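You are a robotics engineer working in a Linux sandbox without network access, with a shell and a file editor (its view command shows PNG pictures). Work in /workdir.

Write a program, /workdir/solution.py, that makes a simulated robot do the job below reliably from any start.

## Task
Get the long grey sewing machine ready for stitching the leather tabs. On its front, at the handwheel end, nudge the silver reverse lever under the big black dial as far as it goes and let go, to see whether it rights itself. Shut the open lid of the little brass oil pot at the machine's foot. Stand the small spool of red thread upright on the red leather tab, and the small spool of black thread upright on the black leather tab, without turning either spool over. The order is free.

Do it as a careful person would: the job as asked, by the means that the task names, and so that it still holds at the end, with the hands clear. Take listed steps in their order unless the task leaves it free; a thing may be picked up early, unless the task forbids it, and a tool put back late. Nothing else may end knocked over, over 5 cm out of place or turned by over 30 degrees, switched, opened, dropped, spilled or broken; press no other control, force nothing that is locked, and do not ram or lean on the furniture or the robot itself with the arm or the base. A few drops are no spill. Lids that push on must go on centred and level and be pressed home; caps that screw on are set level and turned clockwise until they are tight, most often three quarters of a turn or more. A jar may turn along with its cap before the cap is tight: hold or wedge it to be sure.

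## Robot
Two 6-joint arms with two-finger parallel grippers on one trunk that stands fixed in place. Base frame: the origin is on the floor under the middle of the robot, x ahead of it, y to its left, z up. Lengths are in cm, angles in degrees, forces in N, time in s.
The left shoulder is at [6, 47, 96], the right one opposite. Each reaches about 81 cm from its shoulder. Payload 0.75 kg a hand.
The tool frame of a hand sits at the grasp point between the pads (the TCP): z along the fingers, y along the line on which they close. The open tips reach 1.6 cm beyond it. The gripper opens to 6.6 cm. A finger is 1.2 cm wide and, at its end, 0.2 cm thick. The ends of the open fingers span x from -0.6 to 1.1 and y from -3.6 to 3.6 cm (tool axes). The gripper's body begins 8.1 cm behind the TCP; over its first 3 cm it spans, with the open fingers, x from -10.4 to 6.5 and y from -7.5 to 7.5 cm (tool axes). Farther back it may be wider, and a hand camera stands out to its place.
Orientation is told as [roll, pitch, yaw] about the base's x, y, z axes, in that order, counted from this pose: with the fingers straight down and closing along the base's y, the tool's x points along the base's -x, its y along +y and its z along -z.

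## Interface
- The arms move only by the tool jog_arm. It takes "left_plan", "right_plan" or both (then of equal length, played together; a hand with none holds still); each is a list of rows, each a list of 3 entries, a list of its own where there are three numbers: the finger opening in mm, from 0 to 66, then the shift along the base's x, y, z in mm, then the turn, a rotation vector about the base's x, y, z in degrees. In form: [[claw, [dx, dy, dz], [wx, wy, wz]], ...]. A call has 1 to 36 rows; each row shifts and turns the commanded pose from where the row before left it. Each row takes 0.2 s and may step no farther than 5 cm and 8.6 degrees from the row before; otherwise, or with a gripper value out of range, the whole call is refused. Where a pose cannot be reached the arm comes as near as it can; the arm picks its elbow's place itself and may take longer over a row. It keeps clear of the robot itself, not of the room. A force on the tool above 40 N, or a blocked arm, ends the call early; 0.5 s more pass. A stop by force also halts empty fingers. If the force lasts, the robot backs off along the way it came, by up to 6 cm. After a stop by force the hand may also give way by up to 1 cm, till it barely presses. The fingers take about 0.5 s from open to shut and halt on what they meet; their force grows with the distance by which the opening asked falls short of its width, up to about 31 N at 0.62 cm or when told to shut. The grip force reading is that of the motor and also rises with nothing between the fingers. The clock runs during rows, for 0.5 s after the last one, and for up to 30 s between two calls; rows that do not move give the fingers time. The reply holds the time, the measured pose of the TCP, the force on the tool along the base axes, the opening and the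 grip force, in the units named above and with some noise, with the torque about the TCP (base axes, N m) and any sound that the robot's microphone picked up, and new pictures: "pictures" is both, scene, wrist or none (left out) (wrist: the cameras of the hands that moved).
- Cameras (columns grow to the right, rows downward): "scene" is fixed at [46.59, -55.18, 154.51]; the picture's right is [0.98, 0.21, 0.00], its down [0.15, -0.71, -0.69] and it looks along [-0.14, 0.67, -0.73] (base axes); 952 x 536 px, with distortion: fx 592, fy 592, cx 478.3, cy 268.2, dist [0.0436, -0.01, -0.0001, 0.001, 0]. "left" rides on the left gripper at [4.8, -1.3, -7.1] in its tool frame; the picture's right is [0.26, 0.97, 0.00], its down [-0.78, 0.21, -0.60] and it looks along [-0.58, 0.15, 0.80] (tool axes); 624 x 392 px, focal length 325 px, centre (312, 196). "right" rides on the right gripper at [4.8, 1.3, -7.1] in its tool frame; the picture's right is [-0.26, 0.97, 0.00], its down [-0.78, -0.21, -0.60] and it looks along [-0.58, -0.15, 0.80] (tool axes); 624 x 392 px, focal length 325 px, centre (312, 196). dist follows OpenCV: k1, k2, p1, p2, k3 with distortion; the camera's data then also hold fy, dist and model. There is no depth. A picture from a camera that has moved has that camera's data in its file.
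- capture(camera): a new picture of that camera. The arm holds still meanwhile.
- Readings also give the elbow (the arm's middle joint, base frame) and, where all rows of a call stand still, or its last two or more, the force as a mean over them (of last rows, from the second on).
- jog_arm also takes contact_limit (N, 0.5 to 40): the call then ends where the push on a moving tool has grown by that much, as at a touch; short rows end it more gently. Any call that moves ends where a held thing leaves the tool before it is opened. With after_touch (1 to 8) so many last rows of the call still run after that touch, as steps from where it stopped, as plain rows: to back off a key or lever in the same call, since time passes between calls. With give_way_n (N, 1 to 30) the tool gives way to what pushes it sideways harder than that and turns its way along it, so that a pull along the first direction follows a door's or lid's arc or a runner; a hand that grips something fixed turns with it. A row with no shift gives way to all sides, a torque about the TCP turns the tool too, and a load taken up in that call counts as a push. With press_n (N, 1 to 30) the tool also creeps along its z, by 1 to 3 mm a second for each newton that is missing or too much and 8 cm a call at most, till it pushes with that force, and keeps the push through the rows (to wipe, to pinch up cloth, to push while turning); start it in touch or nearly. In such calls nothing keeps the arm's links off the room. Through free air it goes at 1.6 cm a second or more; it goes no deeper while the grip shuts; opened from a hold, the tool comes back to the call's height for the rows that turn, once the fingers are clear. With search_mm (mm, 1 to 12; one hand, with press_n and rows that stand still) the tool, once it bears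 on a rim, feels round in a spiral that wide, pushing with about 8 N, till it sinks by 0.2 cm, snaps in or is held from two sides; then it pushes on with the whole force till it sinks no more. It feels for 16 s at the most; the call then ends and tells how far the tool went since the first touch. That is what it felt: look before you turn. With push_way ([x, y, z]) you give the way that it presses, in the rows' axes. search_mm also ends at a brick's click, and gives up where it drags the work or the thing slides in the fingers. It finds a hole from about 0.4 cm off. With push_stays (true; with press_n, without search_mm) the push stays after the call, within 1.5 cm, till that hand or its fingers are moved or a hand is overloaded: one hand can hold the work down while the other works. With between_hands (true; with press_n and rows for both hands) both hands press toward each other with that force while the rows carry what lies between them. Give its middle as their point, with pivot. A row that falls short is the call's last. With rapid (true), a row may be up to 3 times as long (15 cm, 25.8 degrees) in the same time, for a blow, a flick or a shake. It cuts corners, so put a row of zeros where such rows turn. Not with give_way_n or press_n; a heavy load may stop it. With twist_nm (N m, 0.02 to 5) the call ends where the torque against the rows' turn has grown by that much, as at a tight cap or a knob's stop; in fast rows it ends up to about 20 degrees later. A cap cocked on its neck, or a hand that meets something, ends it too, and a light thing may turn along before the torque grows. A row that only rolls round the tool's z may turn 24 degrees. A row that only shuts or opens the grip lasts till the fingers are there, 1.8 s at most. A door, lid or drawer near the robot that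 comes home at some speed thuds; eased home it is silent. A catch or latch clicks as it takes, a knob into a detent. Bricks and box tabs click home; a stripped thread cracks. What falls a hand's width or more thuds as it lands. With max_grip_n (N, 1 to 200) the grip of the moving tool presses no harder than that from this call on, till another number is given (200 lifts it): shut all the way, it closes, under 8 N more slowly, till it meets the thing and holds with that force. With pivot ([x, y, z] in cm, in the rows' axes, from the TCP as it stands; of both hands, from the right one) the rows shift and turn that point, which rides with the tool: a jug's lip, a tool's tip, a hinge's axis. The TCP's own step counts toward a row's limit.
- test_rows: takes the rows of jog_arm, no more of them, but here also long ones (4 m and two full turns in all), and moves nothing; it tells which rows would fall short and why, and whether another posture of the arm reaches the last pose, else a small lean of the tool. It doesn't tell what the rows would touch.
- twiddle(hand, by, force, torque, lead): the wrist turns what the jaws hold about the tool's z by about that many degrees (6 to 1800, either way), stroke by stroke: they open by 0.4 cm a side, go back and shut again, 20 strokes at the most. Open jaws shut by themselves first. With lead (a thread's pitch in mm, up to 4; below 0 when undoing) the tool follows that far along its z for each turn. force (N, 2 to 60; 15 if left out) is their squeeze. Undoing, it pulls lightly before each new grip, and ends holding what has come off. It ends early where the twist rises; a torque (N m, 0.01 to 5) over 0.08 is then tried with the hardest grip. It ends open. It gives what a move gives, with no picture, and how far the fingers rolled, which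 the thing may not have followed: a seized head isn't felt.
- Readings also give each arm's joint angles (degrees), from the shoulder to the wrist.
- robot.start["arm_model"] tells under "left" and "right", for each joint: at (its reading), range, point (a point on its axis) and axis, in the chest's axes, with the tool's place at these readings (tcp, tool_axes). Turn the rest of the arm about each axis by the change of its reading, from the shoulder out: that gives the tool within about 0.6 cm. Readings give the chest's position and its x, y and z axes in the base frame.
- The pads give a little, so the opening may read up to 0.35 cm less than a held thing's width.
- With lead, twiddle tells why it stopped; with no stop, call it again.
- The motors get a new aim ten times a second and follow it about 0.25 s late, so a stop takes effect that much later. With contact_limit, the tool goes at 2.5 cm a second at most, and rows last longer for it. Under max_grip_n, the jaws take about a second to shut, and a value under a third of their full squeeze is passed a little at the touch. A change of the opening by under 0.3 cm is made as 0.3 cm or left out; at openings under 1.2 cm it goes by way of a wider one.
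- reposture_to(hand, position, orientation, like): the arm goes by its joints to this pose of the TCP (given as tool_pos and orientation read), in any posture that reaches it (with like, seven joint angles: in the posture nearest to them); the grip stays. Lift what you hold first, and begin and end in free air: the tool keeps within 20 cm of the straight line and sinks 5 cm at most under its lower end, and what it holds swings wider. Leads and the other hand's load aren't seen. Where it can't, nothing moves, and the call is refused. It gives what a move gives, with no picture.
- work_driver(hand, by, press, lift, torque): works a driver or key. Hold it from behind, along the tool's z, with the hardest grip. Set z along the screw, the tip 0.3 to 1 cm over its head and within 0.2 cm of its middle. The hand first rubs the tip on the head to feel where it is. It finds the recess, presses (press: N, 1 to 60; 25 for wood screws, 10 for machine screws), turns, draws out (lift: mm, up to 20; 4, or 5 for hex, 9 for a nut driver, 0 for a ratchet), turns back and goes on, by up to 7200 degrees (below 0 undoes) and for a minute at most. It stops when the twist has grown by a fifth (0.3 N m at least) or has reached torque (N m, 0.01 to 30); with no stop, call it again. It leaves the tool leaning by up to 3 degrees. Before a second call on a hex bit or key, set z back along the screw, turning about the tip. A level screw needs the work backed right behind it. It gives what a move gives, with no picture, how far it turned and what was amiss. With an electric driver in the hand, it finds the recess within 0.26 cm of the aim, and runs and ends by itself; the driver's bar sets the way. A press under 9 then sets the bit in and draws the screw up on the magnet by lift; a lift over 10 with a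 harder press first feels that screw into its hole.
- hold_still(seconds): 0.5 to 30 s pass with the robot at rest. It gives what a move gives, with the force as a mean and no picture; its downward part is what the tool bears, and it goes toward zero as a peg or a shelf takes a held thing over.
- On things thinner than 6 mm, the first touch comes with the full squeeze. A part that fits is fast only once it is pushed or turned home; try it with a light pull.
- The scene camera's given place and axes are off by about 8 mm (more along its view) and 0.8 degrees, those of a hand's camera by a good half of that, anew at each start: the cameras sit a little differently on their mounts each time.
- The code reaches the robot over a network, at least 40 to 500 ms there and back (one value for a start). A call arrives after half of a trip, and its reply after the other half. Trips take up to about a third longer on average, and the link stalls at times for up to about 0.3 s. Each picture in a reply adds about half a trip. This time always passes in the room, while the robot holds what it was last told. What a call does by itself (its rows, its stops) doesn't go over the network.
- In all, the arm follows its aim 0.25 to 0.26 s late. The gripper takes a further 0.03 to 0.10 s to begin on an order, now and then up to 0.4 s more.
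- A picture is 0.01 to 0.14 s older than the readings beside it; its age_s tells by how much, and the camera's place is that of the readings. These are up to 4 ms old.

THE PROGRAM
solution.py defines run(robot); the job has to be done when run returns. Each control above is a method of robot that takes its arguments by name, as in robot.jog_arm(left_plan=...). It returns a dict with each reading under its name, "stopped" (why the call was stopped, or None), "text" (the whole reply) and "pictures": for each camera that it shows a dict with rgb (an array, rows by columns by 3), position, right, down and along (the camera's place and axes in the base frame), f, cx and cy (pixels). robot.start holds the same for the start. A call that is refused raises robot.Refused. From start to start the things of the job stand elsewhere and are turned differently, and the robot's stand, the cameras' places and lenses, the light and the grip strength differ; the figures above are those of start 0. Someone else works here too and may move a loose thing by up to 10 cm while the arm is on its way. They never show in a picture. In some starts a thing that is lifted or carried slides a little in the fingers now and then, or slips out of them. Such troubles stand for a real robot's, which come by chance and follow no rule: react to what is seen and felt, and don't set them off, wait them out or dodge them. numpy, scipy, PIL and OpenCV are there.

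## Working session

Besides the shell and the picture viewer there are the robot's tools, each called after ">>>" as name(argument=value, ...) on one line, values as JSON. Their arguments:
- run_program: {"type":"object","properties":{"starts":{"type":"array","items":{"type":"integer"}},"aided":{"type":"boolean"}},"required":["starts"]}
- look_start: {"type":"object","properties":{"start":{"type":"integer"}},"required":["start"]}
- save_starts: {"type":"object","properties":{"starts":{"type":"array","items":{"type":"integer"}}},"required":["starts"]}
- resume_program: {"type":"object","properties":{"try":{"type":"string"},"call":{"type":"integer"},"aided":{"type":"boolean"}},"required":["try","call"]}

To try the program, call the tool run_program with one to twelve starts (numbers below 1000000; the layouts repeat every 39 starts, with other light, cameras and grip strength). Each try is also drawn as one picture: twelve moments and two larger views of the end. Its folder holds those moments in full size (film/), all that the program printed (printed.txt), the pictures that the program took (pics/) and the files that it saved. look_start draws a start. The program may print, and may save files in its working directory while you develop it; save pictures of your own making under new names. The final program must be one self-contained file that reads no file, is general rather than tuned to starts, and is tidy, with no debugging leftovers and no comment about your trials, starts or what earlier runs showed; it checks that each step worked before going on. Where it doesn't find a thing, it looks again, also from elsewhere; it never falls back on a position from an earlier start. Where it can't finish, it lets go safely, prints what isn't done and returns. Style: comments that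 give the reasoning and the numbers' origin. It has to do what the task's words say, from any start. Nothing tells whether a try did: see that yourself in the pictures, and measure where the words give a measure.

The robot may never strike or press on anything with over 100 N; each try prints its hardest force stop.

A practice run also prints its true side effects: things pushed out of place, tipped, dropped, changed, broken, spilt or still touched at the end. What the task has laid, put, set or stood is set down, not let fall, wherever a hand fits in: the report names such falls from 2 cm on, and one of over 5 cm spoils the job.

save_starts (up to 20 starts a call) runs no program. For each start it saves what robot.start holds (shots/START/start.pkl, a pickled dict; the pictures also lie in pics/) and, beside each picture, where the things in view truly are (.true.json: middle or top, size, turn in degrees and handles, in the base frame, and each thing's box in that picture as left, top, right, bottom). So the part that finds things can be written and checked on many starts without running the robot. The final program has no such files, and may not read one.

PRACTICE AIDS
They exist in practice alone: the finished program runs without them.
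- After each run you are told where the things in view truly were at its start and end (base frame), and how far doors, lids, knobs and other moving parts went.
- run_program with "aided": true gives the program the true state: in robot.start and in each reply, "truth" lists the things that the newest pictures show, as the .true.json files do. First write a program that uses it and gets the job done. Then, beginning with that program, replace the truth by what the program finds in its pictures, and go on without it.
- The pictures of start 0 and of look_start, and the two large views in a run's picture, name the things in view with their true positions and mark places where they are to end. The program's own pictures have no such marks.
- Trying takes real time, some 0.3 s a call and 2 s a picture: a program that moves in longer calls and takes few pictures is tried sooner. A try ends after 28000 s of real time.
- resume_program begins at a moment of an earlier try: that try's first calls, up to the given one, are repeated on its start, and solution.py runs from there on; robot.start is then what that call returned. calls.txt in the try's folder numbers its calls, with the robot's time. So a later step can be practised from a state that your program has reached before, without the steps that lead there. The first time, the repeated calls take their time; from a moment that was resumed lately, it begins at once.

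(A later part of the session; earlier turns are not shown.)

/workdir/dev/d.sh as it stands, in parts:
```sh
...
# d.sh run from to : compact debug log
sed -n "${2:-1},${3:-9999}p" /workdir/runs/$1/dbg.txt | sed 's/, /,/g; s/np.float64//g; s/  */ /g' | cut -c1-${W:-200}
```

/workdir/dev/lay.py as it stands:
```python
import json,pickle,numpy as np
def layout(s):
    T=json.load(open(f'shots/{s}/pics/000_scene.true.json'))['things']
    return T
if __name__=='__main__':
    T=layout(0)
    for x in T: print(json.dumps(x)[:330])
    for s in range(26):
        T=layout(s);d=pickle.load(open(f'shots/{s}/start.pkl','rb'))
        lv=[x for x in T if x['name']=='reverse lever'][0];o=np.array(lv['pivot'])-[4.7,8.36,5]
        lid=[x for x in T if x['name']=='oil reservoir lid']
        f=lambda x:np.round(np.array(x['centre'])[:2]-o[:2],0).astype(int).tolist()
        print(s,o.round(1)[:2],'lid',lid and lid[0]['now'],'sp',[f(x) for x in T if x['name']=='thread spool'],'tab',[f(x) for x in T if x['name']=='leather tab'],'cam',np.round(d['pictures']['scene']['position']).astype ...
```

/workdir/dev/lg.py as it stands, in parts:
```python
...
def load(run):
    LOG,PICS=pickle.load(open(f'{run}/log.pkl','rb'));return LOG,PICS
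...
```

>>> run_program(starts=[39,44,47,48,49,50,57,59,79,80,82,84], aided=true)

```text
start 39: the program ran to its end; ended at 218 s after 138 calls; force stops 0; side effects: none; picture: runs/013_start39/film.png
truly, at the start (base frame, cm): reverse lever middle [52.8, 17.5, 87.1], turned to -0.0 degrees (shut 0.0, open 22.0); oil reservoir lid middle [53.3, 10.1, 91.2], turned to 110.0 degrees (shut 0.0, open 110.0); thread spool middle [39.4, -7.7, 84.1], turned 25.0 degrees; leather tab middle [45.4, -18.5, 82.1], turned -90.0 degrees; thread spool middle [52.3, -3.6, 84.1], turned 166.0 degrees; leather tab middle [32.0, 7.0, 82.3], turned -180.0 degrees; stitch length dial middle [54.8, 17.5, 92.5], turned to 60.0 degrees (shut 0.0, open 120.0); winder tension knob middle [64.6, 23.4, 107.7], turned to 90.0 degrees (shut 0.0, open 180.0); wound bobbin middle [62.2, 32.9, 105.0], turned 90.0 degrees; handwheel middle [61.2, -1.2, 98.4], turned to 0.0 degrees (shut 0.0, open 360.0); thin cord middle [54.2, 23.7, 82.8]; thin cord middle [54.1, 24.8, 83.0]; thin cord middle [54.1, 24.2, 82.7]; thin cord middle [54.3, 23.8, 82.7]; thin cord middle [53.9, 25.4, 82.9]; thin cord middle [53.8, 25.1, 82.7]
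truly, at the end (base frame, cm): reverse lever middle [52.8, 17.5, 87.1], turned to -0.0 degrees (shut 0.0, open 22.0); oil reservoir lid middle [53.3, 6.5, 88.6], turned to -0.0 degrees (shut 0.0, open 110.0); thread spool middle [45.3, -18.6, 84.4], turned 10.0 degrees; leather tab middle [45.4, -18.5, 82.1], turned -90.0 degrees; thread spool middle [32.3, 7.3, 84.6], turned -173.0 degrees; leather tab middle [32.0, 7.1, 82.3], turned -180.0 degrees; wound bobbin middle [62.2, 32.9, 105.0], turned 90.0 degrees; loose elastic cord middle [44.4, 59.5, 82.1]; bobbin winder latch middle [63.7, 35.0, 105.0], turned to 0.0 degrees (shut 0.0, open 46.0); loose elastic cord middle [44.6, 64.2, 82.2]; thread tension knob middle [55.6, 73.6, 96.7], turned to 120.0 degrees (shut 0.0, open 240.0); thin cord middle [53.2, 29.4, 82.7]; thin cord middle [53.4, 29.1, 82.7]; thin cord middle [53.3, 29.4, 82.4]; thin cord middle [53.3, 29.1, 82.4]; winder tension knob middle [64.6, 23.4, 107.7], turned to 90.0 degrees (shut 0.0, open 180.0)
truly, parts that move: reverse lever turns from 0 (shut) to 22 (open) degrees: -0 at the start, -0 to 22 on the way, -0 at the end; oil reservoir lid turns from 0 (shut) to 110 (open) degrees: 110 at the start, -0 to 110 on the way, -0 at the end; stitch length dial turns from 0 (shut) to 120 (open) degrees: 60 at the start, 60 to 60 on the way, 60 at the end; winder tension knob turns from 0 (shut) to 180 (open) degrees: 90 at the start, 90 to 90 on the way, 90 at the end; handwheel turns from 0 (shut) to 360 (open) degrees: 0 at the start, 0 to 0 on the way, 0 at the end; bobbin winder latch turns from 0 (shut) to 46 (open) degrees: 0 at the start, 0 to 0 on the way, 0 at the end; machine power switch turns from -12 (shut) to 12 (open) degrees: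 -12 at the start, -12 to -12 on the way, -12 at the end; thread tension knob turns from 0 (shut) to 240 (open) degrees: 120 at the start, 120 to 120 on the way, 120 at the end
The reverse lever went to its stop and was let go; it righted itself.
The oil pot is shut.
Both spools stand on their tabs.
The machine is ready.

start 44: the program ran to its end; ended at 214 s after 127 calls; force stops 0; side effects: none; picture: runs/013_start44/film.png
truly, at the start (base frame, cm): reverse lever middle [52.8, 22.5, 87.1], turned to -0.0 degrees (shut 0.0, open 22.0); oil reservoir lid middle [53.3, 15.1, 91.2], turned to 110.0 degrees (shut 0.0, open 110.0); thread spool middle [59.1, -3.3, 84.1], turned -86.0 degrees; leather tab middle [34.8, -16.1, 82.1], turned 75.0 degrees; thread spool middle [43.9, 7.0, 84.1], turned 148.0 degrees; leather tab middle [32.0, 12.0, 82.3], turned -180.0 degrees; stitch length dial middle [54.8, 22.5, 92.5], turned to 60.0 degrees (shut 0.0, open 120.0); winder tension knob middle [64.6, 28.4, 107.7], turned to 90.0 degrees (shut 0.0, open 180.0); handwheel middle [61.2, 3.8, 98.4], turned to 0.0 degrees (shut 0.0, open 360.0); wound bobbin middle [62.2, 37.9, 105.0], turned 90.0 degrees; thin cord middle [54.2, 28.7, 82.8]; thin cord middle [54.1, 29.8, 83.0]; thin cord middle [54.3, 28.8, 82.7]; thin cord middle [54.1, 29.2, 82.7]; thin cord middle [53.8, 30.1, 82.7]; thin cord middle [53.9, 30.4, 82.9]
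truly, at the end (base frame, cm): reverse lever middle [52.8, 22.5, 87.1], turned to -0.0 degrees (shut 0.0, open 22.0); oil reservoir lid middle [53.3, 11.5, 88.6], turned to -0.0 degrees (shut 0.0, open 110.0); thread spool middle [34.9, -16.3, 84.4], turned -58.0 degrees; leather tab middle [34.9, -16.1, 82.1], turned 74.0 degrees; thread spool middle [31.9, 12.3, 84.6], turned 164.0 degrees; leather tab middle [32.0, 12.1, 82.3], turned -180.0 degrees; wound bobbin middle [62.2, 37.9, 105.0], turned 90.0 degrees; bobbin winder latch middle [63.7, 40.0, 105.0], turned to 0.0 degrees (shut 0.0, open 46.0); loose elastic cord middle [44.4, 64.5, 82.1]; thin cord middle [53.2, 34.4, 82.7]; winder tension knob middle [64.6, 28.4, 107.7], turned to 90.0 degrees (shut 0.0, open 180.0); thin cord middle [53.4, 34.1, 82.7]; thin cord middle [53.3, 34.4, 82.4]; loose elastic cord middle [44.6, 69.2, 82.2]; thin cord middle [53.3, 34.1, 82.4]; stitch length dial middle [54.8, 22.5, 92.5], turned to 60.0 degrees (shut 0.0, open 120.0)
truly, parts that move: reverse lever turns from 0 (shut) to 22 (open) degrees: -0 at the start, -0 to 22 on the way, -0 at the end; oil reservoir lid turns from 0 (shut) to 110 (open) degrees: 110 at the start, -0 to 110 on the way, -0 at the end; stitch length dial turns from 0 (shut) to 120 (open) degrees: 60 at the start, 60 to 60 on the way, 60 at the end; winder tension knob turns from 0 (shut) to 180 (open) degrees: 90 at the start, 90 to 90 on the way, 90 at the end; handwheel turns from 0 (shut) to 360 (open) degrees: 0 at the start, 0 to 0 on the way, 0 at the end; machine power switch turns from -12 (shut) to 12 (open) degrees: -12 at the start, -12 to -12 on the way, -12 at the end; bobbin winder latch turns from 0 (shut) to 46 (open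) degrees: 0 at the start, 0 to 0 on the way, 0 at the end
The reverse lever went to its stop and was let go; it righted itself.
The oil pot is shut.
Trouble: the black spool is not where it was.
Both spools stand on their tabs.
The machine is ready.

start 47: the program ran to its end; ended at 208 s after 137 calls; force stops 0; side effects: none; picture: runs/013_start47/film.png
truly, at the start (base frame, cm): reverse lever middle [52.8, 12.5, 87.1], turned to -0.0 degrees (shut 0.0, open 22.0); oil reservoir lid middle [53.3, 5.1, 91.2], turned to 110.0 degrees (shut 0.0, open 110.0); thread spool middle [46.3, -13.0, 84.1], turned -131.0 degrees; leather tab middle [36.3, -21.8, 82.1], turned -82.0 degrees; thread spool middle [47.8, -6.3, 84.1], turned 100.0 degrees; leather tab middle [32.0, 2.0, 82.3], turned -180.0 degrees; stitch length dial middle [54.8, 12.5, 92.5], turned to 60.0 degrees (shut 0.0, open 120.0); handwheel middle [61.2, -6.2, 98.4], turned to 0.0 degrees (shut 0.0, open 360.0); winder tension knob middle [64.6, 18.4, 107.7], turned to 90.0 degrees (shut 0.0, open 180.0); thin cord middle [54.2, 18.7, 82.8]; thin cord middle [54.1, 19.8, 83.0]; thin cord middle [54.3, 18.8, 82.7]; thin cord middle [54.1, 19.2, 82.7]; thin cord middle [54.3, 18.6, 82.5]; thin cord middle [54.6, 17.7, 82.5]; thin cord middle [54.4, 17.9, 82.3]
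truly, at the end (base frame, cm): reverse lever middle [52.8, 12.5, 87.1], turned to -0.0 degrees (shut 0.0, open 22.0); oil reservoir lid middle [53.3, 1.5, 88.6], turned to -0.0 degrees (shut 0.0, open 110.0); thread spool middle [36.2, -21.9, 84.4], turned -121.0 degrees; leather tab middle [36.3, -21.8, 82.1], turned -82.0 degrees; thread spool middle [32.0, 2.3, 84.6], turned 145.0 degrees; thread tension knob middle [55.6, 68.6, 96.7], turned to 120.0 degrees (shut 0.0, open 240.0); thread take-up lever middle [56.4, 72.1, 100.9], turned to 0.0 degrees (shut 0.0, open 45.0); wound bobbin middle [62.2, 27.9, 105.0], turned 90.0 degrees; bobbin winder latch middle [63.7, 30.0, 105.0], turned to 0.0 degrees (shut 0.0, open 46.0); foot pressure screw middle [61.9, 75.2, 106.7], turned to 120.0 degrees (shut 0.0, open 240.0); thin cord middle [53.2, 24.4, 82.7]; thin cord middle [53.3, 24.4, 82.4]; thin cord middle [53.4, 24.1, 82.7]; elastic cord middle [62.5, 37.4, 83.4]; thin cord middle [53.3, 24.1, 82.4]; thin cord middle [53.3, 23.7, 82.2]
truly, parts that move: reverse lever turns from 0 (shut) to 22 (open) degrees: -0 at the start, -0 to 22 on the way, -0 at the end; oil reservoir lid turns from 0 (shut) to 110 (open) degrees: 110 at the start, -0 to 110 on the way, -0 at the end; stitch length dial turns from 0 (shut) to 120 (open) degrees: 60 at the start, 60 to 60 on the way, 60 at the end; handwheel turns from 0 (shut) to 360 (open) degrees: 0 at the start, 0 to 0 on the way, 0 at the end; winder tension knob turns from 0 (shut) to 180 (open) degrees: 90 at the start, 90 to 90 on the way, 90 at the end; bobbin winder latch turns from 0 (shut) to 46 (open) degrees: 0 at the start, 0 to 0 on the way, 0 at the end; machine power switch turns from -12 (shut)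 to 12 (open) degrees: -12 at the start, -12 to -12 on the way, -12 at the end; thread tension knob turns from 0 (shut) to 240 (open) degrees: 120 at the start, 120 to 120 on the way, 120 at the end
The reverse lever went to its stop and was let go; it righted itself.
The oil pot is shut.
Trouble: the red spool is not where it was.
Both spools stand on their tabs.
The machine is ready.

start 48: the program ran to its end; ended at 194 s after 132 calls; force stops 0; side effects: none; picture: runs/013_start48/film.png
truly, at the start (base frame, cm): reverse lever middle [52.8, 7.5, 87.1], turned to -0.0 degrees (shut 0.0, open 22.0); oil reservoir lid middle [53.3, 0.1, 91.2], turned to 110.0 degrees (shut 0.0, open 110.0); thread spool middle [52.7, -11.9, 84.1], turned 114.0 degrees; leather tab middle [33.4, -17.0, 82.1], turned -173.0 degrees; thread spool middle [50.5, -16.9, 84.1], turned -20.0 degrees; leather tab middle [32.0, -3.0, 82.3], turned -180.0 degrees; thread take-up lever middle [56.4, 67.1, 100.9], turned to 0.0 degrees (shut 0.0, open 45.0); thread tension knob middle [55.6, 63.6, 96.7], turned to 120.0 degrees (shut 0.0, open 240.0); walking foot screw middle [61.0, 72.1, 105.5], turned to 120.0 degrees (shut 0.0, open 240.0); foot pressure screw middle [61.9, 70.2, 106.7], turned to 120.0 degrees (shut 0.0, open 240.0); air valve ball middle [36.9, 83.2, 82.0], slid to -0.0 (shut 0.0, open 0.2); loose elastic cord middle [44.6, 54.2, 82.2]; loose elastic cord middle [44.4, 49.6, 82.1]; handwheel middle [61.2, -11.2, 98.4], turned to 0.0 degrees (shut 0.0, open 360.0); presser foot middle [63.1, 71.6, 85.8], slid to 0.79 (shut 0.0, open 1.1); bobbin slide plate middle [60.4, 75.1, 82.1], slid to 0.0 (shut 0.0, open 5.0)
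truly, at the end (base frame, cm): reverse lever middle [52.8, 7.5, 87.1], turned to -0.0 degrees (shut 0.0, open 22.0); oil reservoir lid middle [53.3, -3.5, 88.6], turned to -0.0 degrees (shut 0.0, open 110.0); thread spool middle [34.5, -17.6, 84.4], turned 112.0 degrees; leather tab middle [33.3, -17.1, 82.1], turned -173.0 degrees; thread spool middle [32.3, -2.0, 84.6], turned 18.0 degrees; leather tab middle [32.1, -2.9, 82.3], turned -180.0 degrees; loose elastic cord middle [44.4, 49.6, 82.1]; loose elastic cord middle [44.6, 54.2, 82.2]; thread tension knob middle [55.6, 63.6, 96.7], turned to 120.0 degrees (shut 0.0, open 240.0); foot pressure screw middle [61.9, 70.2, 106.7], turned to 120.0 degrees (shut 0.0, open 240.0); wound bobbin middle [62.2, 22.9, 105.0], turned 90.0 degrees; bobbin winder latch middle [63.7, 25.0, 105.0], turned to 0.0 degrees (shut 0.0, open 46.0)
truly, parts that move: reverse lever turns from 0 (shut) to 22 (open) degrees: -0 at the start, -0 to 22 on the way, -0 at the end; oil reservoir lid turns from 0 (shut) to 110 (open) degrees: 110 at the start, -0 to 110 on the way, -0 at the end; thread take-up lever turns from 0 (shut) to 45 (open) degrees: 0 at the start, 0 to 0 on the way, 0 at the end; thread tension knob turns from 0 (shut) to 240 (open) degrees: 120 at the start, 120 to 120 on the way, 120 at the end; walking foot screw turns from 0 (shut) to 240 (open) degrees: 120 at the start, 120 to 120 on the way, 120 at the end; foot pressure screw turns from 0 (shut) to 240 (open) degrees: 120 at the start, 120 to 120 on the way, 120 at the end; air valve ball slides from 0 (shut) to 2 (open) mm: -0 at the start, -0 to -0 on the way, -0 at the end; handwheel turns from 0 (shut) to 360 (open) degrees: 0 at the start, 0 to 0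 on the way, 0 at the end
The reverse lever went to its stop and was let go; it righted itself.
The oil pot is shut.
Both spools stand on their tabs.
The machine is ready.

start 49: the program ran to its end; ended at 184 s after 120 calls; force stops 0; side effects: none; picture: runs/013_start49/film.png
truly, at the start (base frame, cm): reverse lever middle [52.8, 17.5, 87.1], turned to -0.0 degrees (shut 0.0, open 22.0); oil reservoir lid middle [53.3, 10.1, 91.2], turned to 110.0 degrees (shut 0.0, open 110.0); thread spool middle [56.4, -4.0, 84.1], turned -122.0 degrees; leather tab middle [38.9, -16.8, 82.1], turned 17.0 degrees; thread spool middle [36.3, -5.7, 84.1], turned 173.0 degrees; leather tab middle [32.0, 7.0, 82.3], turned -180.0 degrees; thread take-up lever middle [56.4, 77.1, 100.9], turned to 0.0 degrees (shut 0.0, open 45.0); thread tension knob middle [55.6, 73.6, 96.7], turned to 120.0 degrees (shut 0.0, open 240.0); loose elastic cord middle [44.6, 64.2, 82.2]; loose elastic cord middle [44.4, 59.5, 82.1]; handwheel middle [61.2, -1.2, 98.4], turned to 0.0 degrees (shut 0.0, open 360.0); presser foot middle [63.1, 81.6, 85.8], slid to 0.79 (shut 0.0, open 1.1); bobbin slide plate middle [60.4, 85.0, 82.1], slid to 0.0 (shut 0.0, open 5.0); stitch length dial middle [54.8, 17.5, 92.5], turned to 60.0 degrees (shut 0.0, open 120.0)
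truly, at the end (base frame, cm): reverse lever middle [52.8, 17.5, 87.1], turned to -0.0 degrees (shut 0.0, open 22.0); oil reservoir lid middle [53.3, 6.5, 88.6], turned to -0.0 degrees (shut 0.0, open 110.0); thread spool middle [38.4, -16.4, 84.4], turned -136.0 degrees; leather tab middle [38.9, -16.8, 82.1], turned 16.0 degrees; leather tab middle [32.0, 7.0, 82.3], turned 180.0 degrees; wound bobbin middle [62.2, 32.9, 105.0], turned 90.0 degrees; bobbin winder latch middle [63.7, 35.0, 105.0], turned to 0.0 degrees (shut 0.0, open 46.0); thin cord middle [53.2, 29.4, 82.7]; thin cord middle [53.3, 29.4, 82.4]; thin cord middle [53.4, 29.1, 82.7]; thin cord middle [53.3, 29.1, 82.4]; winder tension knob middle [64.6, 23.4, 107.7], turned to 90.0 degrees (shut 0.0, open 180.0); thin cord middle [53.3, 28.7, 82.2]; thin cord middle [53.5, 28.7, 82.4]; thin cord middle [53.6, 27.7, 82.6]; thin cord middle [53.7, 27.8, 82.5]
truly, parts that move: reverse lever turns from 0 (shut) to 22 (open) degrees: -0 at the start, -0 to 22 on the way, -0 at the end; oil reservoir lid turns from 0 (shut) to 110 (open) degrees: 110 at the start, -0 to 110 on the way, -0 at the end; thread take-up lever turns from 0 (shut) to 45 (open) degrees: 0 at the start, 0 to 0 on the way, 0 at the end; thread tension knob turns from 0 (shut) to 240 (open) degrees: 120 at the start, 120 to 120 on the way, 120 at the end; handwheel turns from 0 (shut) to 360 (open) degrees: 0 at the start, 0 to 0 on the way, 0 at the end; presser foot slides from 0 (shut) to 11 (open) mm: 7.9 at the start, 7.9 to 7.9 on the way, 7.9 at the end; bobbin slide plate slides from 0 (shut) to 50 (open) mm: 0 at the start, 0 to 0 on the way, 0 at the end; stitch length dial turns from 0 (shut) to 120 (open) degrees: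 60 at the start, 60 to 60 on the way, 60 at the end
The reverse lever went to its stop and was let go; it righted itself.
The oil pot is shut.
Both spools stand on their tabs.
The machine is ready.

start 50: the program ran to its end; ended at 180 s after 116 calls; force stops 0; side effects: none; picture: runs/013_start50/film.png
truly, at the start (base frame, cm): reverse lever middle [57.8, 22.5, 87.1], turned to -0.0 degrees (shut 0.0, open 22.0); oil reservoir lid middle [58.3, 15.1, 91.2], turned to 110.0 degrees (shut 0.0, open 110.0); thread spool middle [55.8, -2.1, 84.1], turned -90.0 degrees; leather tab middle [42.3, -4.5, 82.1], turned 99.0 degrees; thread spool middle [53.9, -7.8, 84.1], turned 47.0 degrees; leather tab middle [37.0, 12.0, 82.3], turned -180.0 degrees; thread tension knob middle [60.6, 78.6, 96.7], turned to 120.0 degrees (shut 0.0, open 240.0); loose elastic cord middle [49.6, 69.2, 82.2]; loose elastic cord middle [49.4, 64.5, 82.1]; handwheel middle [66.2, 3.8, 98.4], turned to 0.0 degrees (shut 0.0, open 360.0); stitch length dial middle [59.8, 22.5, 92.5], turned to 60.0 degrees (shut 0.0, open 120.0)
truly, at the end (base frame, cm): reverse lever middle [57.8, 22.5, 87.1], turned to -0.0 degrees (shut 0.0, open 22.0); oil reservoir lid middle [58.3, 11.5, 88.6], turned to -0.0 degrees (shut 0.0, open 110.0); thread spool middle [41.9, -4.8, 84.4], turned -63.0 degrees; leather tab middle [42.3, -4.4, 82.1], turned 99.0 degrees; thread spool middle [37.2, 12.3, 84.6], turned 59.0 degrees; leather tab middle [37.1, 12.1, 82.3], turned 180.0 degrees; wound bobbin middle [67.2, 37.9, 105.0], turned 90.0 degrees; bobbin winder latch middle [68.7, 40.0, 105.0], turned to 0.0 degrees (shut 0.0, open 46.0); thin cord middle [58.2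, 34.4, 82.7]; thin cord middle [58.4, 34.1, 82.7]; thin cord middle [58.3, 34.4, 82.4]; thin cord middle [58.3, 34.1, 82.4]; thin cord middle [58.3, 33.7, 82.2]; stitch length dial middle [59.8, 22.5, 92.5], turned to 60.0 degrees (shut 0.0, open 120.0); thin cord middle [58.5, 33.7, 82.4]; thin cord middle [58.6, 32.7, 82.6]
truly, parts that move: reverse lever turns from 0 (shut) to 22 (open) degrees: -0 at the start, -0 to 22 on the way, -0 at the end; oil reservoir lid turns from 0 (shut) to 110 (open) degrees: 110 at the start, -0 to 110 on the way, -0 at the end; thread tension knob turns from 0 (shut) to 240 (open) degrees: 120 at the start, 120 to 120 on the way, 120 at the end; handwheel turns from 0 (shut) to 360 (open) degrees: 0 at the start, 0 to 0 on the way, 0 at the end; stitch length dial turns from 0 (shut) to 120 (open) degrees: 60 at the start, 60 to 60 on the way, 60 at the end; winder tension knob turns from 0 (shut) to 180 (open) degrees: 90 at the start, 90 to 90 on the way, 90 at the end; machine power switch turns from -12 (shut) to 12 (open) degrees: -12 at the start, -12 to -12 on the way, -12 at the end; bobbin winder latch turns from 0 (shut) to 46 (open) degrees: 0 at the start, 0 to 0 on the way, 0 at the end
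The reverse lever went to its stop and was let go; it righted itself.
The oil pot is shut.
Both spools stand on their tabs.
The machine is ready.

start 57: the program ran to its end; ended at 237 s after 130 calls; force stops 0; side effects: none; picture: runs/013_start57/film.png
truly, at the start (base frame, cm): reverse lever middle [52.8, 17.5, 87.1], turned to -0.0 degrees (shut 0.0, open 22.0); oil reservoir lid middle [53.3, 10.1, 91.2], turned to 110.0 degrees (shut 0.0, open 110.0); thread spool middle [31.8, -10.7, 84.1], turned 49.0 degrees; leather tab middle [34.1, -19.1, 82.1], turned -163.0 degrees; thread spool middle [53.5, 0.3, 84.1], turned 103.0 degrees; leather tab middle [32.0, 7.0, 82.3], turned -180.0 degrees; stitch length dial middle [54.8, 17.5, 92.5], turned to 60.0 degrees (shut 0.0, open 120.0); handwheel middle [61.2, -1.2, 98.4], turned to 0.0 degrees (shut 0.0, open 360.0); winder tension knob middle [64.6, 23.4, 107.7], turned to 90.0 degrees (shut 0.0, open 180.0); thin cord middle [54.2, 23.7, 82.8]; thin cord middle [54.1, 24.8, 83.0]; thin cord middle [54.3, 23.8, 82.7]; thin cord middle [54.1, 24.2, 82.7]; thin cord middle [54.6, 22.7, 82.5]; thin cord middle [54.4, 22.9, 82.3]; thin cord middle [54.3, 23.6, 82.5]
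truly, at the end (base frame, cm): reverse lever middle [52.8, 17.5, 87.1], turned to -0.0 degrees (shut 0.0, open 22.0); oil reservoir lid middle [53.3, 6.5, 88.6], turned to -0.0 degrees (shut 0.0, open 110.0); thread spool middle [34.3, -19.0, 84.4], turned 39.0 degrees; leather tab middle [34.1, -19.1, 82.1], turned -163.0 degrees; thread spool middle [31.7, 7.4, 84.6], turned 139.0 degrees; leather tab middle [32.0, 7.1, 82.3], turned -180.0 degrees; wound bobbin middle [62.2, 32.9, 105.0], turned 90.0 degrees; thin cord middle [53.2, 29.4, 82.7]; thin cord middle [53.3, 29.4, 82.4]; thin cord middle [53.4, 29.1, 82.7]; thin cord middle [53.3, 29.1, 82.4]; thin cord middle [53.3, 28.7, 82.2]; winder tension knob middle [64.6, 23.4, 107.7], turned to 90.0 degrees (shut 0.0, open 180.0); thin cord middle [53.5, 28.7, 82.4]; thin cord middle [53.6, 27.7, 82.6]; thin cord middle [53.7, 27.8, 82.5]
truly, parts that move: reverse lever turns from 0 (shut) to 22 (open) degrees: -0 at the start, -0 to 22 on the way, -0 at the end; oil reservoir lid turns from 0 (shut) to 110 (open) degrees: 110 at the start, -0 to 110 on the way, -0 at the end; stitch length dial turns from 0 (shut) to 120 (open) degrees: 60 at the start, 60 to 60 on the way, 60 at the end; handwheel turns from 0 (shut) to 360 (open) degrees: 0 at the start, 0 to 0 on the way, 0 at the end; winder tension knob turns from 0 (shut) to 180 (open) degrees: 90 at the start, 90 to 90 on the way, 90 at the end; machine power switch turns from -12 (shut) to 12 (open) degrees: -12 at the start, -12 to -12 on the way, -12 at the end; bobbin winder latch turns from 0 (shut) to 46 (open) degrees: 0 at the start, 0 to 0 on the way, 0 at the end; thread tension knob turns from 0 (shut) to 240 (open) degrees: 120 at the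 start, 120 to 120 on the way, 120 at the end
The reverse lever went to its stop and was let go; it righted itself.
The oil pot is shut.
Trouble: the black tab is not where it was.
Both spools stand on their tabs.
The machine is ready.

start 59: the program ran to its end; ended at 187 s after 124 calls; force stops 0; side effects: none; picture: runs/013_start59/film.png
truly, at the start (base frame, cm): reverse lever middle [52.8, 7.5, 87.1], turned to -0.0 degrees (shut 0.0, open 22.0); oil reservoir lid middle [53.3, 0.1, 91.2], turned to 110.0 degrees (shut 0.0, open 110.0); thread spool middle [54.1, -18.0, 84.1], turned -113.0 degrees; leather tab middle [34.0, -19.9, 82.1], turned -68.0 degrees; thread spool middle [40.4, -27.8, 84.1], turned -171.0 degrees; leather tab middle [32.0, -3.0, 82.3], turned -180.0 degrees; stitch length dial middle [54.8, 7.5, 92.5], turned to 60.0 degrees (shut 0.0, open 120.0); handwheel middle [61.2, -11.2, 98.4], turned to 0.0 degrees (shut 0.0, open 360.0); winder tension knob middle [64.6, 13.4, 107.7], turned to 90.0 degrees (shut 0.0, open 180.0); thin cord middle [54.2, 13.7, 82.8]; thin cord middle [54.1, 14.8, 83.0]; thin cord middle [54.1, 14.2, 82.7]; thin cord middle [54.3, 13.8, 82.7]; thin cord middle [53.8, 15.1, 82.7]; thin cord middle [53.9, 15.4, 82.9]; thin cord middle [54.3, 13.6, 82.5]
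truly, at the end (base frame, cm): reverse lever middle [52.8, 7.5, 87.1], turned to -0.0 degrees (shut 0.0, open 22.0); oil reservoir lid middle [53.3, -3.5, 88.6], turned to -0.0 degrees (shut 0.0, open 110.0); thread spool middle [33.8, -21.0, 84.4], turned -99.0 degrees; leather tab middle [34.0, -19.9, 82.1], turned -68.0 degrees; thread spool middle [31.9, -2.5, 84.6], turned -138.0 degrees; leather tab middle [32.1, -2.8, 82.3], turned -180.0 degrees
truly, parts that move: reverse lever turns from 0 (shut) to 22 (open) degrees: -0 at the start, -0 to 22 on the way, -0 at the end; oil reservoir lid turns from 0 (shut) to 110 (open) degrees: 110 at the start, -0 to 110 on the way, -0 at the end; stitch length dial turns from 0 (shut) to 120 (open) degrees: 60 at the start, 60 to 60 on the way, 60 at the end; handwheel turns from 0 (shut) to 360 (open) degrees: 0 at the start, 0 to 0 on the way, 0 at the end; winder tension knob turns from 0 (shut) to 180 (open) degrees: 90 at the start, 90 to 90 on the way, 90 at the end; bobbin winder latch turns from 0 (shut) to 46 (open) degrees: 0 at the start, 0 to 0 on the way, 0 at the end; machine power switch turns from -12 (shut) to 12 (open) degrees: -12 at the start, -12 to -12 on the way, -12 at the end
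The reverse lever went to its stop and was let go; it righted itself.
The oil pot is shut.
Both spools stand on their tabs.
The machine is ready.

start 79: the program ran to its end; ended at 190 s after 117 calls; force stops 0; side effects: none; picture: runs/013_start79/film.png
truly, at the start (base frame, cm): reverse lever middle [62.8, 17.5, 87.1], turned to -0.0 degrees (shut 0.0, open 22.0); oil reservoir lid middle [63.3, 10.1, 91.2], turned to 110.0 degrees (shut 0.0, open 110.0); thread spool middle [52.3, -7.0, 84.1], turned -5.0 degrees; leather tab middle [50.0, -20.1, 82.1], turned 20.0 degrees; thread spool middle [47.1, 6.2, 84.1], turned -166.0 degrees; leather tab middle [42.0, 7.0, 82.3], turned -180.0 degrees; thread take-up lever middle [66.4, 77.1, 100.9], turned to 0.0 degrees (shut 0.0, open 45.0); thread tension knob middle [65.6, 73.6, 96.7], turned to 120.0 degrees (shut 0.0, open 240.0); loose elastic cord middle [54.6, 64.2, 82.2]; loose elastic cord middle [54.4, 59.5, 82.1]; walking foot screw middle [71.0, 82.1, 105.5], turned to 120.0 degrees (shut 0.0, open 240.0); foot pressure screw middle [71.9, 80.2, 106.7], turned to 120.0 degrees (shut 0.0, open 240.0)
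truly, at the end (base frame, cm): reverse lever middle [62.8, 17.5, 87.1], turned to -0.0 degrees (shut 0.0, open 22.0); oil reservoir lid middle [63.3, 6.5, 88.6], turned to -0.0 degrees (shut 0.0, open 110.0); thread spool middle [50.2, -20.0, 84.4], turned -15.0 degrees; leather tab middle [50.0, -20.1, 82.1], turned 20.0 degrees; thread spool middle [42.2, 7.5, 84.6], turned -151.0 degrees; leather tab middle [42.1, 7.1, 82.3], turned 180.0 degrees; loose elastic cord middle [54.4, 59.5, 82.1]; loose elastic cord middle [54.6, 64.2, 82.2]
truly, parts that move: reverse lever turns from 0 (shut) to 22 (open) degrees: -0 at the start, -0 to 22 on the way, -0 at the end; oil reservoir lid turns from 0 (shut) to 110 (open) degrees: 110 at the start, -0 to 110 on the way, -0 at the end; thread take-up lever turns from 0 (shut) to 45 (open) degrees: 0 at the start, 0 to 0 on the way, 0 at the end; thread tension knob turns from 0 (shut) to 240 (open) degrees: 120 at the start, 120 to 120 on the way, 120 at the end; walking foot screw turns from 0 (shut) to 240 (open) degrees: 120 at the start, 120 to 120 on the way, 120 at the end; foot pressure screw turns from 0 (shut) to 240 (open) degrees: 120 at the start, 120 to 120 on the way, 120 at the end; stitch length dial turns from 0 (shut) to 120 (open) degrees: 60 at the start, 60 to 60 on the way, 60 at the end; handwheel turns from 0 (shut) to 360 (open) degrees: 0 at the start, 0 to 0 on the way, 0 at the end
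The reverse lever went to its stop and was let go; it righted itself.
The oil pot is shut.
Both spools stand on their tabs.
The machine is ready.

start 80: the program ran to its end; ended at 201 s after 123 calls; force stops 0; side effects: none; picture: runs/013_start80/film.png
truly, at the start (base frame, cm): reverse lever middle [57.8, 17.5, 87.1], turned to -0.0 degrees (shut 0.0, open 22.0); oil reservoir lid middle [58.3, 10.1, 91.2], turned to 110.0 degrees (shut 0.0, open 110.0); thread spool middle [56.6, -21.9, 84.1], turned 98.0 degrees; leather tab middle [38.2, -16.6, 82.1], turned -5.0 degrees; thread spool middle [53.9, -12.4, 84.1], turned -116.0 degrees; leather tab middle [37.0, 7.0, 82.3], turned -180.0 degrees; thread take-up lever middle [61.4, 77.1, 100.9], turned to 0.0 degrees (shut 0.0, open 45.0); thread tension knob middle [60.6, 73.6, 96.7], turned to 120.0 degrees (shut 0.0, open 240.0); loose elastic cord middle [49.6, 64.2, 82.2]; loose elastic cord middle [49.4, 59.5, 82.1]; foot pressure screw middle [66.9, 80.2, 106.7], turned to 120.0 degrees (shut 0.0, open 240.0); handwheel middle [66.2, -1.2, 98.4], turned to 0.0 degrees (shut 0.0, open 360.0); presser foot middle [68.1, 81.6, 85.8], slid to 0.79 (shut 0.0, open 1.1); bobbin slide plate middle [65.4, 85.0, 82.1], slid to 0.0 (shut 0.0, open 5.0)
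truly, at the end (base frame, cm): reverse lever middle [57.8, 17.5, 87.1], turned to -0.0 degrees (shut 0.0, open 22.0); oil reservoir lid middle [58.3, 6.5, 88.6], turned to -0.0 degrees (shut 0.0, open 110.0); thread spool middle [38.3, -16.4, 84.4], turned 115.0 degrees; leather tab middle [38.2, -16.6, 82.1], turned -5.0 degrees; thread spool middle [36.5, 7.5, 84.6], turned -92.0 degrees; leather tab middle [37.1, 7.1, 82.3], turned 179.0 degrees; loose elastic cord middle [49.4, 59.5, 82.1]; loose elastic cord middle [49.6, 64.2, 82.2]; wound bobbin middle [67.2, 32.9, 105.0], turned 90.0 degrees; bobbin winder latch middle [68.7, 35.0, 105.0], turned to 0.0 degrees (shut 0.0, open 46.0); thread tension knob middle [60.6, 73.6, 96.7], turned to 120.0 degrees (shut 0.0, open 240.0); thin cord middle [58.2, 29.4, 82.7]; thin cord middle [58.3, 29.4, 82.4]; thin cord middle [58.4, 29.1, 82.7]; thin cord middle [58.3, 29.1, 82.4]; thread take-up lever middle [61.4, 77.1, 100.9], turned to 0.0 degrees (shut 0.0, open 45.0)
truly, parts that move: reverse lever turns from 0 (shut) to 22 (open) degrees: -0 at the start, -0 to 22 on the way, -0 at the end; oil reservoir lid turns from 0 (shut) to 110 (open) degrees: 110 at the start, -0 to 110 on the way, -0 at the end; thread take-up lever turns from 0 (shut) to 45 (open) degrees: 0 at the start, 0 to 0 on the way, 0 at the end; thread tension knob turns from 0 (shut) to 240 (open) degrees: 120 at the start, 120 to 120 on the way, 120 at the end; foot pressure screw turns from 0 (shut) to 240 (open) degrees: 120 at the start, 120 to 120 on the way, 120 at the end; handwheel turns from 0 (shut) to 360 (open) degrees: 0 at the start, 0 to 0 on the way, 0 at the end; presser foot slides from 0 (shut) to 11 (open) mm: 7.9 at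 the start, 7.9 to 7.9 on the way, 7.9 at the end; bobbin slide plate slides from 0 (shut) to 50 (open) mm: 0 at the start, 0 to 0 on the way, 0 at the end
The reverse lever went to its stop and was let go; it righted itself.
The oil pot is shut.
Both spools stand on their tabs.
The machine is ready.

start 82: the program ran to its end; ended at 166 s after 121 calls; force stops 0; side effects: none; picture: runs/013_start82/film.png
truly, at the start (base frame, cm): reverse lever middle [52.8, 22.5, 87.1], turned to -0.0 degrees (shut 0.0, open 22.0); oil reservoir lid middle [53.3, 15.1, 91.2], turned to 110.0 degrees (shut 0.0, open 110.0); thread spool middle [47.1, -14.2, 84.1], turned -60.0 degrees; leather tab middle [33.2, -3.9, 82.1], turned -6.0 degrees; thread spool middle [46.0, -1.5, 84.1], turned 163.0 degrees; leather tab middle [32.0, 12.0, 82.3], turned -180.0 degrees; thread tension knob middle [55.6, 78.6, 96.7], turned to 120.0 degrees (shut 0.0, open 240.0); loose elastic cord middle [44.6, 69.2, 82.2]; loose elastic cord middle [44.4, 64.5, 82.1]; handwheel middle [61.2, 3.8, 98.4], turned to 0.0 degrees (shut 0.0, open 360.0); presser foot middle [63.1, 86.6, 85.8], slid to 0.79 (shut 0.0, open 1.1); bobbin slide plate middle [60.4, 90.0, 82.1], slid to 0.0 (shut 0.0, open 5.0); stitch length dial middle [54.8, 22.5, 92.5], turned to 60.0 degrees (shut 0.0, open 120.0)
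truly, at the end (base frame, cm): reverse lever middle [52.8, 22.5, 87.1], turned to -0.0 degrees (shut 0.0, open 22.0); oil reservoir lid middle [53.3, 11.5, 88.6], turned to -0.0 degrees (shut 0.0, open 110.0); thread spool middle [33.3, -3.6, 84.4], turned -41.0 degrees; leather tab middle [33.2, -3.9, 82.1], turned -7.0 degrees; thread spool middle [31.8, 12.1, 84.6], turned -172.0 degrees; leather tab middle [32.0, 12.1, 82.3], turned 180.0 degrees; wound bobbin middle [62.2, 37.9, 105.0], turned 90.0 degrees; bobbin winder latch middle [63.7, 40.0, 105.0], turned to 0.0 degrees (shut 0.0, open 46.0); thin cord middle [53.2, 34.4, 82.7]; winder tension knob middle [64.6, 28.4, 107.7], turned to 90.0 degrees (shut 0.0, open 180.0); thin cord middle [53.4, 34.1, 82.7]; thin cord middle [53.3, 34.4, 82.4]; thin cord middle [53.3, 34.1, 82.4]; stitch length dial middle [54.8, 22.5, 92.5], turned to 60.0 degrees (shut 0.0, open 120.0); thin cord middle [53.3, 33.7, 82.2]; thin cord middle [53.5, 33.7, 82.4]
truly, parts that move: reverse lever turns from 0 (shut) to 22 (open) degrees: -0 at the start, -0 to 22 on the way, -0 at the end; oil reservoir lid turns from 0 (shut) to 110 (open) degrees: 110 at the start, -0 to 110 on the way, -0 at the end; thread tension knob turns from 0 (shut) to 240 (open) degrees: 120 at the start, 120 to 120 on the way, 120 at the end; handwheel turns from 0 (shut) to 360 (open) degrees: 0 at the start, 0 to 0 on the way, 0 at the end; presser foot slides from 0 (shut) to 11 (open) mm: 7.9 at the start, 7.9 to 7.9 on the way, 7.9 at the end; bobbin slide plate slides from 0 (shut) to 50 (open) mm: 0 at the start, 0 to 0 on the way, 0 at the end; stitch length dial turns from 0 (shut) to 120 (open) degrees: 60 at the start, 60 to 60 on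 the way, 60 at the end; winder tension knob turns from 0 (shut) to 180 (open) degrees: 90 at the start, 90 to 90 on the way, 90 at the end
The reverse lever went to its stop and was let go; it righted itself.
The oil pot is shut.
Both spools stand on their tabs.
The machine is ready.

start 84: the program ran to its end; ended at 175 s after 123 calls; force stops 0; side effects: none; picture: runs/013_start84/film.png
truly, at the start (base frame, cm): reverse lever middle [52.8, 7.5, 87.1], turned to -0.0 degrees (shut 0.0, open 22.0); oil reservoir lid middle [53.3, 0.1, 91.2], turned to 110.0 degrees (shut 0.0, open 110.0); thread spool middle [35.3, -15.4, 84.1], turned 155.0 degrees; leather tab middle [37.9, -27.0, 82.1], turned 77.0 degrees; thread spool middle [48.4, -5.0, 84.1], turned 172.0 degrees; leather tab middle [32.0, -3.0, 82.3], turned -180.0 degrees; thread take-up lever middle [56.4, 67.1, 100.9], turned to 0.0 degrees (shut 0.0, open 45.0); thread tension knob middle [55.6, 63.6, 96.7], turned to 120.0 degrees (shut 0.0, open 240.0); air valve ball middle [36.9, 83.2, 82.0], slid to -0.0 (shut 0.0, open 0.2); loose elastic cord middle [44.6, 54.2, 82.2]; air valve ball middle [47.3, 52.5, 82.0], slid to -0.0 (shut 0.0, open 0.2); loose elastic cord middle [44.4, 49.6, 82.1]; presser foot lifter middle [65.5, 68.4, 92.2], turned to 49.6 degrees (shut 0.0, open 50.0); presser foot middle [63.1, 71.6, 85.8], slid to 0.79 (shut 0.0, open 1.1); handwheel middle [61.2, -11.2, 98.4], turned to 0.0 degrees (shut 0.0, open 360.0); bobbin slide plate middle [60.4, 75.1, 82.1], slid to 0.0 (shut 0.0, open 5.0)
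truly, at the end (base frame, cm): reverse lever middle [52.8, 7.5, 87.1], turned to -0.0 degrees (shut 0.0, open 22.0); oil reservoir lid middle [53.3, -3.5, 88.6], turned to -0.0 degrees (shut 0.0, open 110.0); thread spool middle [38.2, -26.9, 84.4], turned 140.0 degrees; leather tab middle [37.9, -27.0, 82.1], turned 77.0 degrees; thread spool middle [32.2, -2.4, 84.6], turned -145.0 degrees; leather tab middle [32.1, -2.8, 82.3], turned -179.0 degrees; loose elastic cord middle [44.4, 49.6, 82.1]; loose elastic cord middle [44.6, 54.2, 82.2]; thread tension knob middle [55.6, 63.6, 96.7], turned to 120.0 degrees (shut 0.0, open 240.0); thread take-up lever middle [56.4, 67.1, 100.9], turned to 0.0 degrees (shut 0.0, open 45.0); wound bobbin middle [62.2, 22.9, 105.0], turned 90.0 degrees; bobbin winder latch middle [63.7, 25.0, 105.0], turned to 0.0 degrees (shut 0.0, open 46.0)
truly, parts that move: reverse lever turns from 0 (shut) to 22 (open) degrees: -0 at the start, -0 to 22 on the way, -0 at the end; oil reservoir lid turns from 0 (shut) to 110 (open) degrees: 110 at the start, -0 to 110 on the way, -0 at the end; thread take-up lever turns from 0 (shut) to 45 (open) degrees: 0 at the start, 0 to 0 on the way, 0 at the end; thread tension knob turns from 0 (shut) to 240 (open) degrees: 120 at the start, 120 to 120 on the way, 120 at the end; air valve ball slides from 0 (shut) to 2 (open) mm: -0 at the start, -0 to -0 on the way, -0 at the end; presser foot lifter turns from 0 (shut) to 50 (open) degrees: 49.6 at the start, 49.6 to 49.6 on the way, 49.6 at the end; presser foot slides from 0 (shut) to 11 (open) mm: 7.9 at the start, 7.9 to 7.9 on the way, 7.9 at the end; handwheel turns from 0 (shut) to 360 (open) degrees: 0 at the start, 0 to 0 on the way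, 0 at the end
The reverse lever went to its stop and was let go; it righted itself.
The oil pot is shut.
Both spools stand on their tabs.
The machine is ready.
```

```bash
cd /workdir && cat > dev/fin.py <<'EOF'
"""Final true spool offsets from the true tab middles, and the hardest readings, for logged aided runs."""
import sys, glob, pickle, numpy as np
for pat in sys.argv[1:]:
    for r in sorted(glob.glob('runs/' + pat)):
        log, pics = pickle.load(open(r + '/log.pkl', 'rb'))
        sp, tabs = {}, {}
        fmax = 0
        for s, rep in log:
            fmax = max(fmax, np.linalg.norm(rep[s + '_wrist_force']))
            for x in rep.get('truth', []):
                key = x.get('colour') or x.get('color') or x.get('id')
                if x['name'] == 'thread spool': sp[str(key)] = x
                if x['name'] == 'leather tab': tabs[str(key)] = x
        if '-v' in sys.argv: print(sp, tabs)
        out = []
        for k, x in sp.items():
            d = min((np.linalg.norm(np.subtract(x['centre'], t['centre'])[:2]), kk) for kk, t in tabs.items())
            out.append(f"{k}->{d[1]} {d[0]:.1f} t{x['tilt']}")
        print(r[5:], ' | '.join(out), f'Fmax {fmax:.0f}')
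EOF
python3 dev/fin.py 013_start39 -v | cut -c1-1500; grep -n -B8 -A12 TROUBLE runs/013_start57/dbg.txt | sed 's/, /,/g; s/np.float64//g; s/  */ /g' | cut -c1-200
```

```text
{'None': {'name': 'thread spool', 'centre': [32.3, 7.3, 84.6], 'size': [2.8, 2.8, 4.3], 'yaw': -173.0, 'tilt': 2, 'foot_top_z': [82.4, 86.8]}} {'None': {'name': 'leather tab', 'centre': [32.0, 7.1, 82.3], 'size': [6.0, 11.0, 0.3], 'yaw': -180.0, 'tilt': 2, 'foot_top_z': [82.0, 82.6]}}
013_start39 None->None 0.4 t2 Fmax 23
219-back_off [0.0,0.0,1.0]
220- jog r 121 t 215.4 tcp [-21.8,0.88,10.21] lag [0.22,0.3,2.56] rot [2,-2,-1] F [0,1,-8] w 6.6 j [22,35,-34] rev=-0.0 oil=-0.0 sp[-19.0,-25.6,2.4]t0 sp[-21.6,0.8,2.6]t3
221-look_at right [-21.57,0.75,3.63] 22 [3.0,9.8,71.5,10.0]
222- route [0.0,0.0,0.0] 0.0 [4.31,2.96]
223- jog r 122 t 217.9 tcp [-25.58,-5.31,12.43] lag [-0.01,0.25,1.56] rot [1,-2,0] F [-2,-4,-7] w 6.6 j [2,73,-7] rev=-0.0 oil=-0.0 sp[-19.0,-25.6,2.4]t0 sp[-21.6,0.8,2.6]t3
224- jog r 123 t 219.1 tcp [-25.58,-5.34,12.5] lag [-0.01,0.28,1.49] rot [1,-2,0] F [-1,-4,-8] w 6.6 j [2,73,-7] rev=-0.0 oil=-0.0 sp[-19.0,-25.6,2.4]t0 sp[-21.6,0.8,2.6]t3
225-spool black [-21.47,1.17,0.0] [-21.24,0.85,0.21]
226-tab black [-21.57,0.75,0.63,90.97] None
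227:TROUBLE the black tab is not where it was
228-look_at right [-21.57,0.75,3.0] 32 [3.0,17.0,79.9,18.0]
229- route [0.0,0.0,0.0] 0.0 [8.44,2.97]
230- jog r 124 t 221.8 tcp [-27.82,-13.48,18.16] lag [-0.12,-0.14,0.91] rot [1,-2,0] F [8,16,3] w 6.6 j [7,63,-21] rev=-0.0 oil=-0.0 sp[-19.0,-25.6,2.4]t0 sp[-21.6,0.8,2.6]t3
231- jog r 125 t 222.9 tcp [-27.86,-13.51,18.14] lag [-0.08,-0.11,0.93] rot [1,-2,-1] F [8,16,2] w 6.6 j [7,63,-22] rev=-0.0 oil=-0.0 sp[-19.0,-25.6,2.4]t0 sp[-21.6,0.8,2.6]t3
232-search {'black': [-21.5,0.7,0.1]} {'red': [-18.6,-25.7,0.4,107.5],'black': [-21.2,0.5,0.3,90.5]}
233-look_at right [-18.59,-25.73,3.42] 22 [3.0,9.2,56.0,20.0]
234- route [0.0,0.0,0.0] 0.0 [8.39,6.8]
235- jog r 126 t 226.6 tcp [-25.3,-31.6,12.37] lag [0.33,-0.04,0.0] rot [0,-2,-1] F [10,10,1] w 6.6 j [8,45,-20] rev=-0.0 oil=-0.0 sp[-19.0,-25.6,2.4]t0 sp[-21.6,0.8,2.6]t3
236- jog r 127 t 227.8 tcp [-25.33,-31.75,12.3] lag [0.36,0.11,0.07] rot [0,-2,0] F [10,11,0] w 6.6 j [8,45,-20] rev=-0.0 oil=-0.0 sp[-19.0,-25.6,2.4]t0 sp[-21.6,0.8,2.6]t3
237-spool red [-18.52,-25.68,0.21] [-18.62,-25.54,0.12]
238-tab red [-18.59,-25.73,0.42,107.53] [-18.7,-25.64,0.27,107.88]
239-INSPECT red [0.01,0.02,-0.0] True
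```

```bash
cd /workdir && cat dev/z11.py; cat dev/ev.py
```

```text
exec(open("dev/ev.py").read().split("\nif __name__")[0])
ims=[]
for run,call,what in [a.split(':') for a in sys.argv[1:]]:
    call=int(call);L,P=load('runs/'+run);T=truths(run,L);e=[e for e in P if e[4]==call][0];p=mk(e);t=T[call+1]
    col='red' if what[1]=='r' else 'black';DEBUG.clear();im=canvas(p)
    if what[0]=='s':
        f=find_spool(p,col,1.5)
        if f is not None: draw(im,p,spool_parts(f))
    else:
        f=find_tab(p,col,1.5)
        if f: draw(im,p,tab_parts(col,*f))
    print(run,call,what,[np.round(x,2).tolist() for x in DEBUG[-1][1:]] if DEBUG else None)
    ims.append(label(im,f'{run} {call} {what}'))
side(ims,cols=3)
"""Offline: misses and false finds of spools and tabs over all logged pictures."""
exec(open('dev/lg.py').read().split("if __name__")[0])
import glob,multiprocessing as mp
from lay import layout
def truths(run,L):
    """per call: latest true spool and tab places by colour (machine frame)"""
    s=int(run.split('start')[1])%39;T=layout(s)
    o=np.array([x for x in T if x['name']=='reverse lever'][0]['pivot'])-[4.7,8.36,5]
    cur={n:[np.array(x['centre'])-o for x in T if x['name']==n] for n in('thread spool','leather tab')};out=[]
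    for sd,r in L:
        for n in cur:
            seen=[np.array(x['centre'])-o for x in r.get('truth',[]) if x['name']==n]
            if len(seen)==2: cur[n]=seen
            elif len(seen)==1:
                c=list(cur[n]);c[int(np.argmin([np.linalg.norm(seen[0]-q) for q in c]))]=seen[0];cur[n]=c
        out.append(dict(cur))
    return out
SOL=MACHINE_SOLIDS+FITTING_SOLIDS
def one(a):
    run,i,e,t=a;p=mk(e);res=[]
    f={}
    for k,c in enumerate(('red','black')):
        foot=t['thread spool'][k]-2.15*UP;DEBUG.clear();q=find_spool(p,c,1.5);d=list(DEBUG)
        if q is not None: f[c]=q
        out=cylinder(foot,foot+SPOOL_HEIGHT*UP,SPOOL_RADIUS+.8)
        vis=np.linalg.norm(foot-p.eye)<42 and p.shows(p.project(out)).all() and clearance(np.linspace(p.eye,foot+UP,30),SOL+[spool_solid(t['thread spool'][1-k]-2.15*UP)])>1.4
        if c in f: res.append(('spool',c,'ok' if np.linalg.norm((f[c]-foot)[:2])<4 else 'FALSE',run,i,np.round(f[c]-foot,1).tolist()))
        elif vis: res.append(('spool',c,'MISS',run,i,[(x[1][1:].round(2).tolist(),x[3].round(1).tolist()) for x in d]))
        if c in f: p.hide(spool_hull(f[c]))
        DEBUG.clear();tab=find_tab(p,c,1.5);m=t['leather tab'][k]
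        vis=np.linalg.norm(m-p.eye)<48 and mk(e).shows(p.project(ring(m,UP,6.5))).all() and unit(m-p.eye)[2]<-.55
        if tab: res.append(('tab',c,'ok' if np.linalg.norm((tab.middle-m)[:2])<4 else 'FALSE',run,i,np.round(tab.middle-m,1).tolist()))
        elif vis: res.append(('tab',c,'MISS',run,i,[np.round(x[1:],2).tolist() for x in DEBUG]))
    return res
def jobs(pats,kinds=('search','tab','inspect','spool')):
    J=[]
    for run in sorted(sum([glob.glob('runs/'+q) for q in pats],[])):
        L,P=load(run)
        if 'truth' not in L[0][1]: continue
        T=truths(run,L)
        J+=[(run[5:],e[4],e,T[e[4]+1]) for e in P if e[5].get('kind') in kinds]
    return J
if __name__=='__main__':
    J=jobs(sys.argv[1:] or ['00[89]*','0[1-9]*'])
    with mp.Pool(8) as pool: R=sum(pool.map(one,J),[])
    from collections import Counter
    print(len(J),*[' '.join(k)+f'={v}' for k,v in sorted(Counter(r[:3] for r in R).items())],sep='; ')
    for r in R:
        if r[2]!='ok': print(*r[:5],r[5] if r[2]=='FALSE' else '')
```

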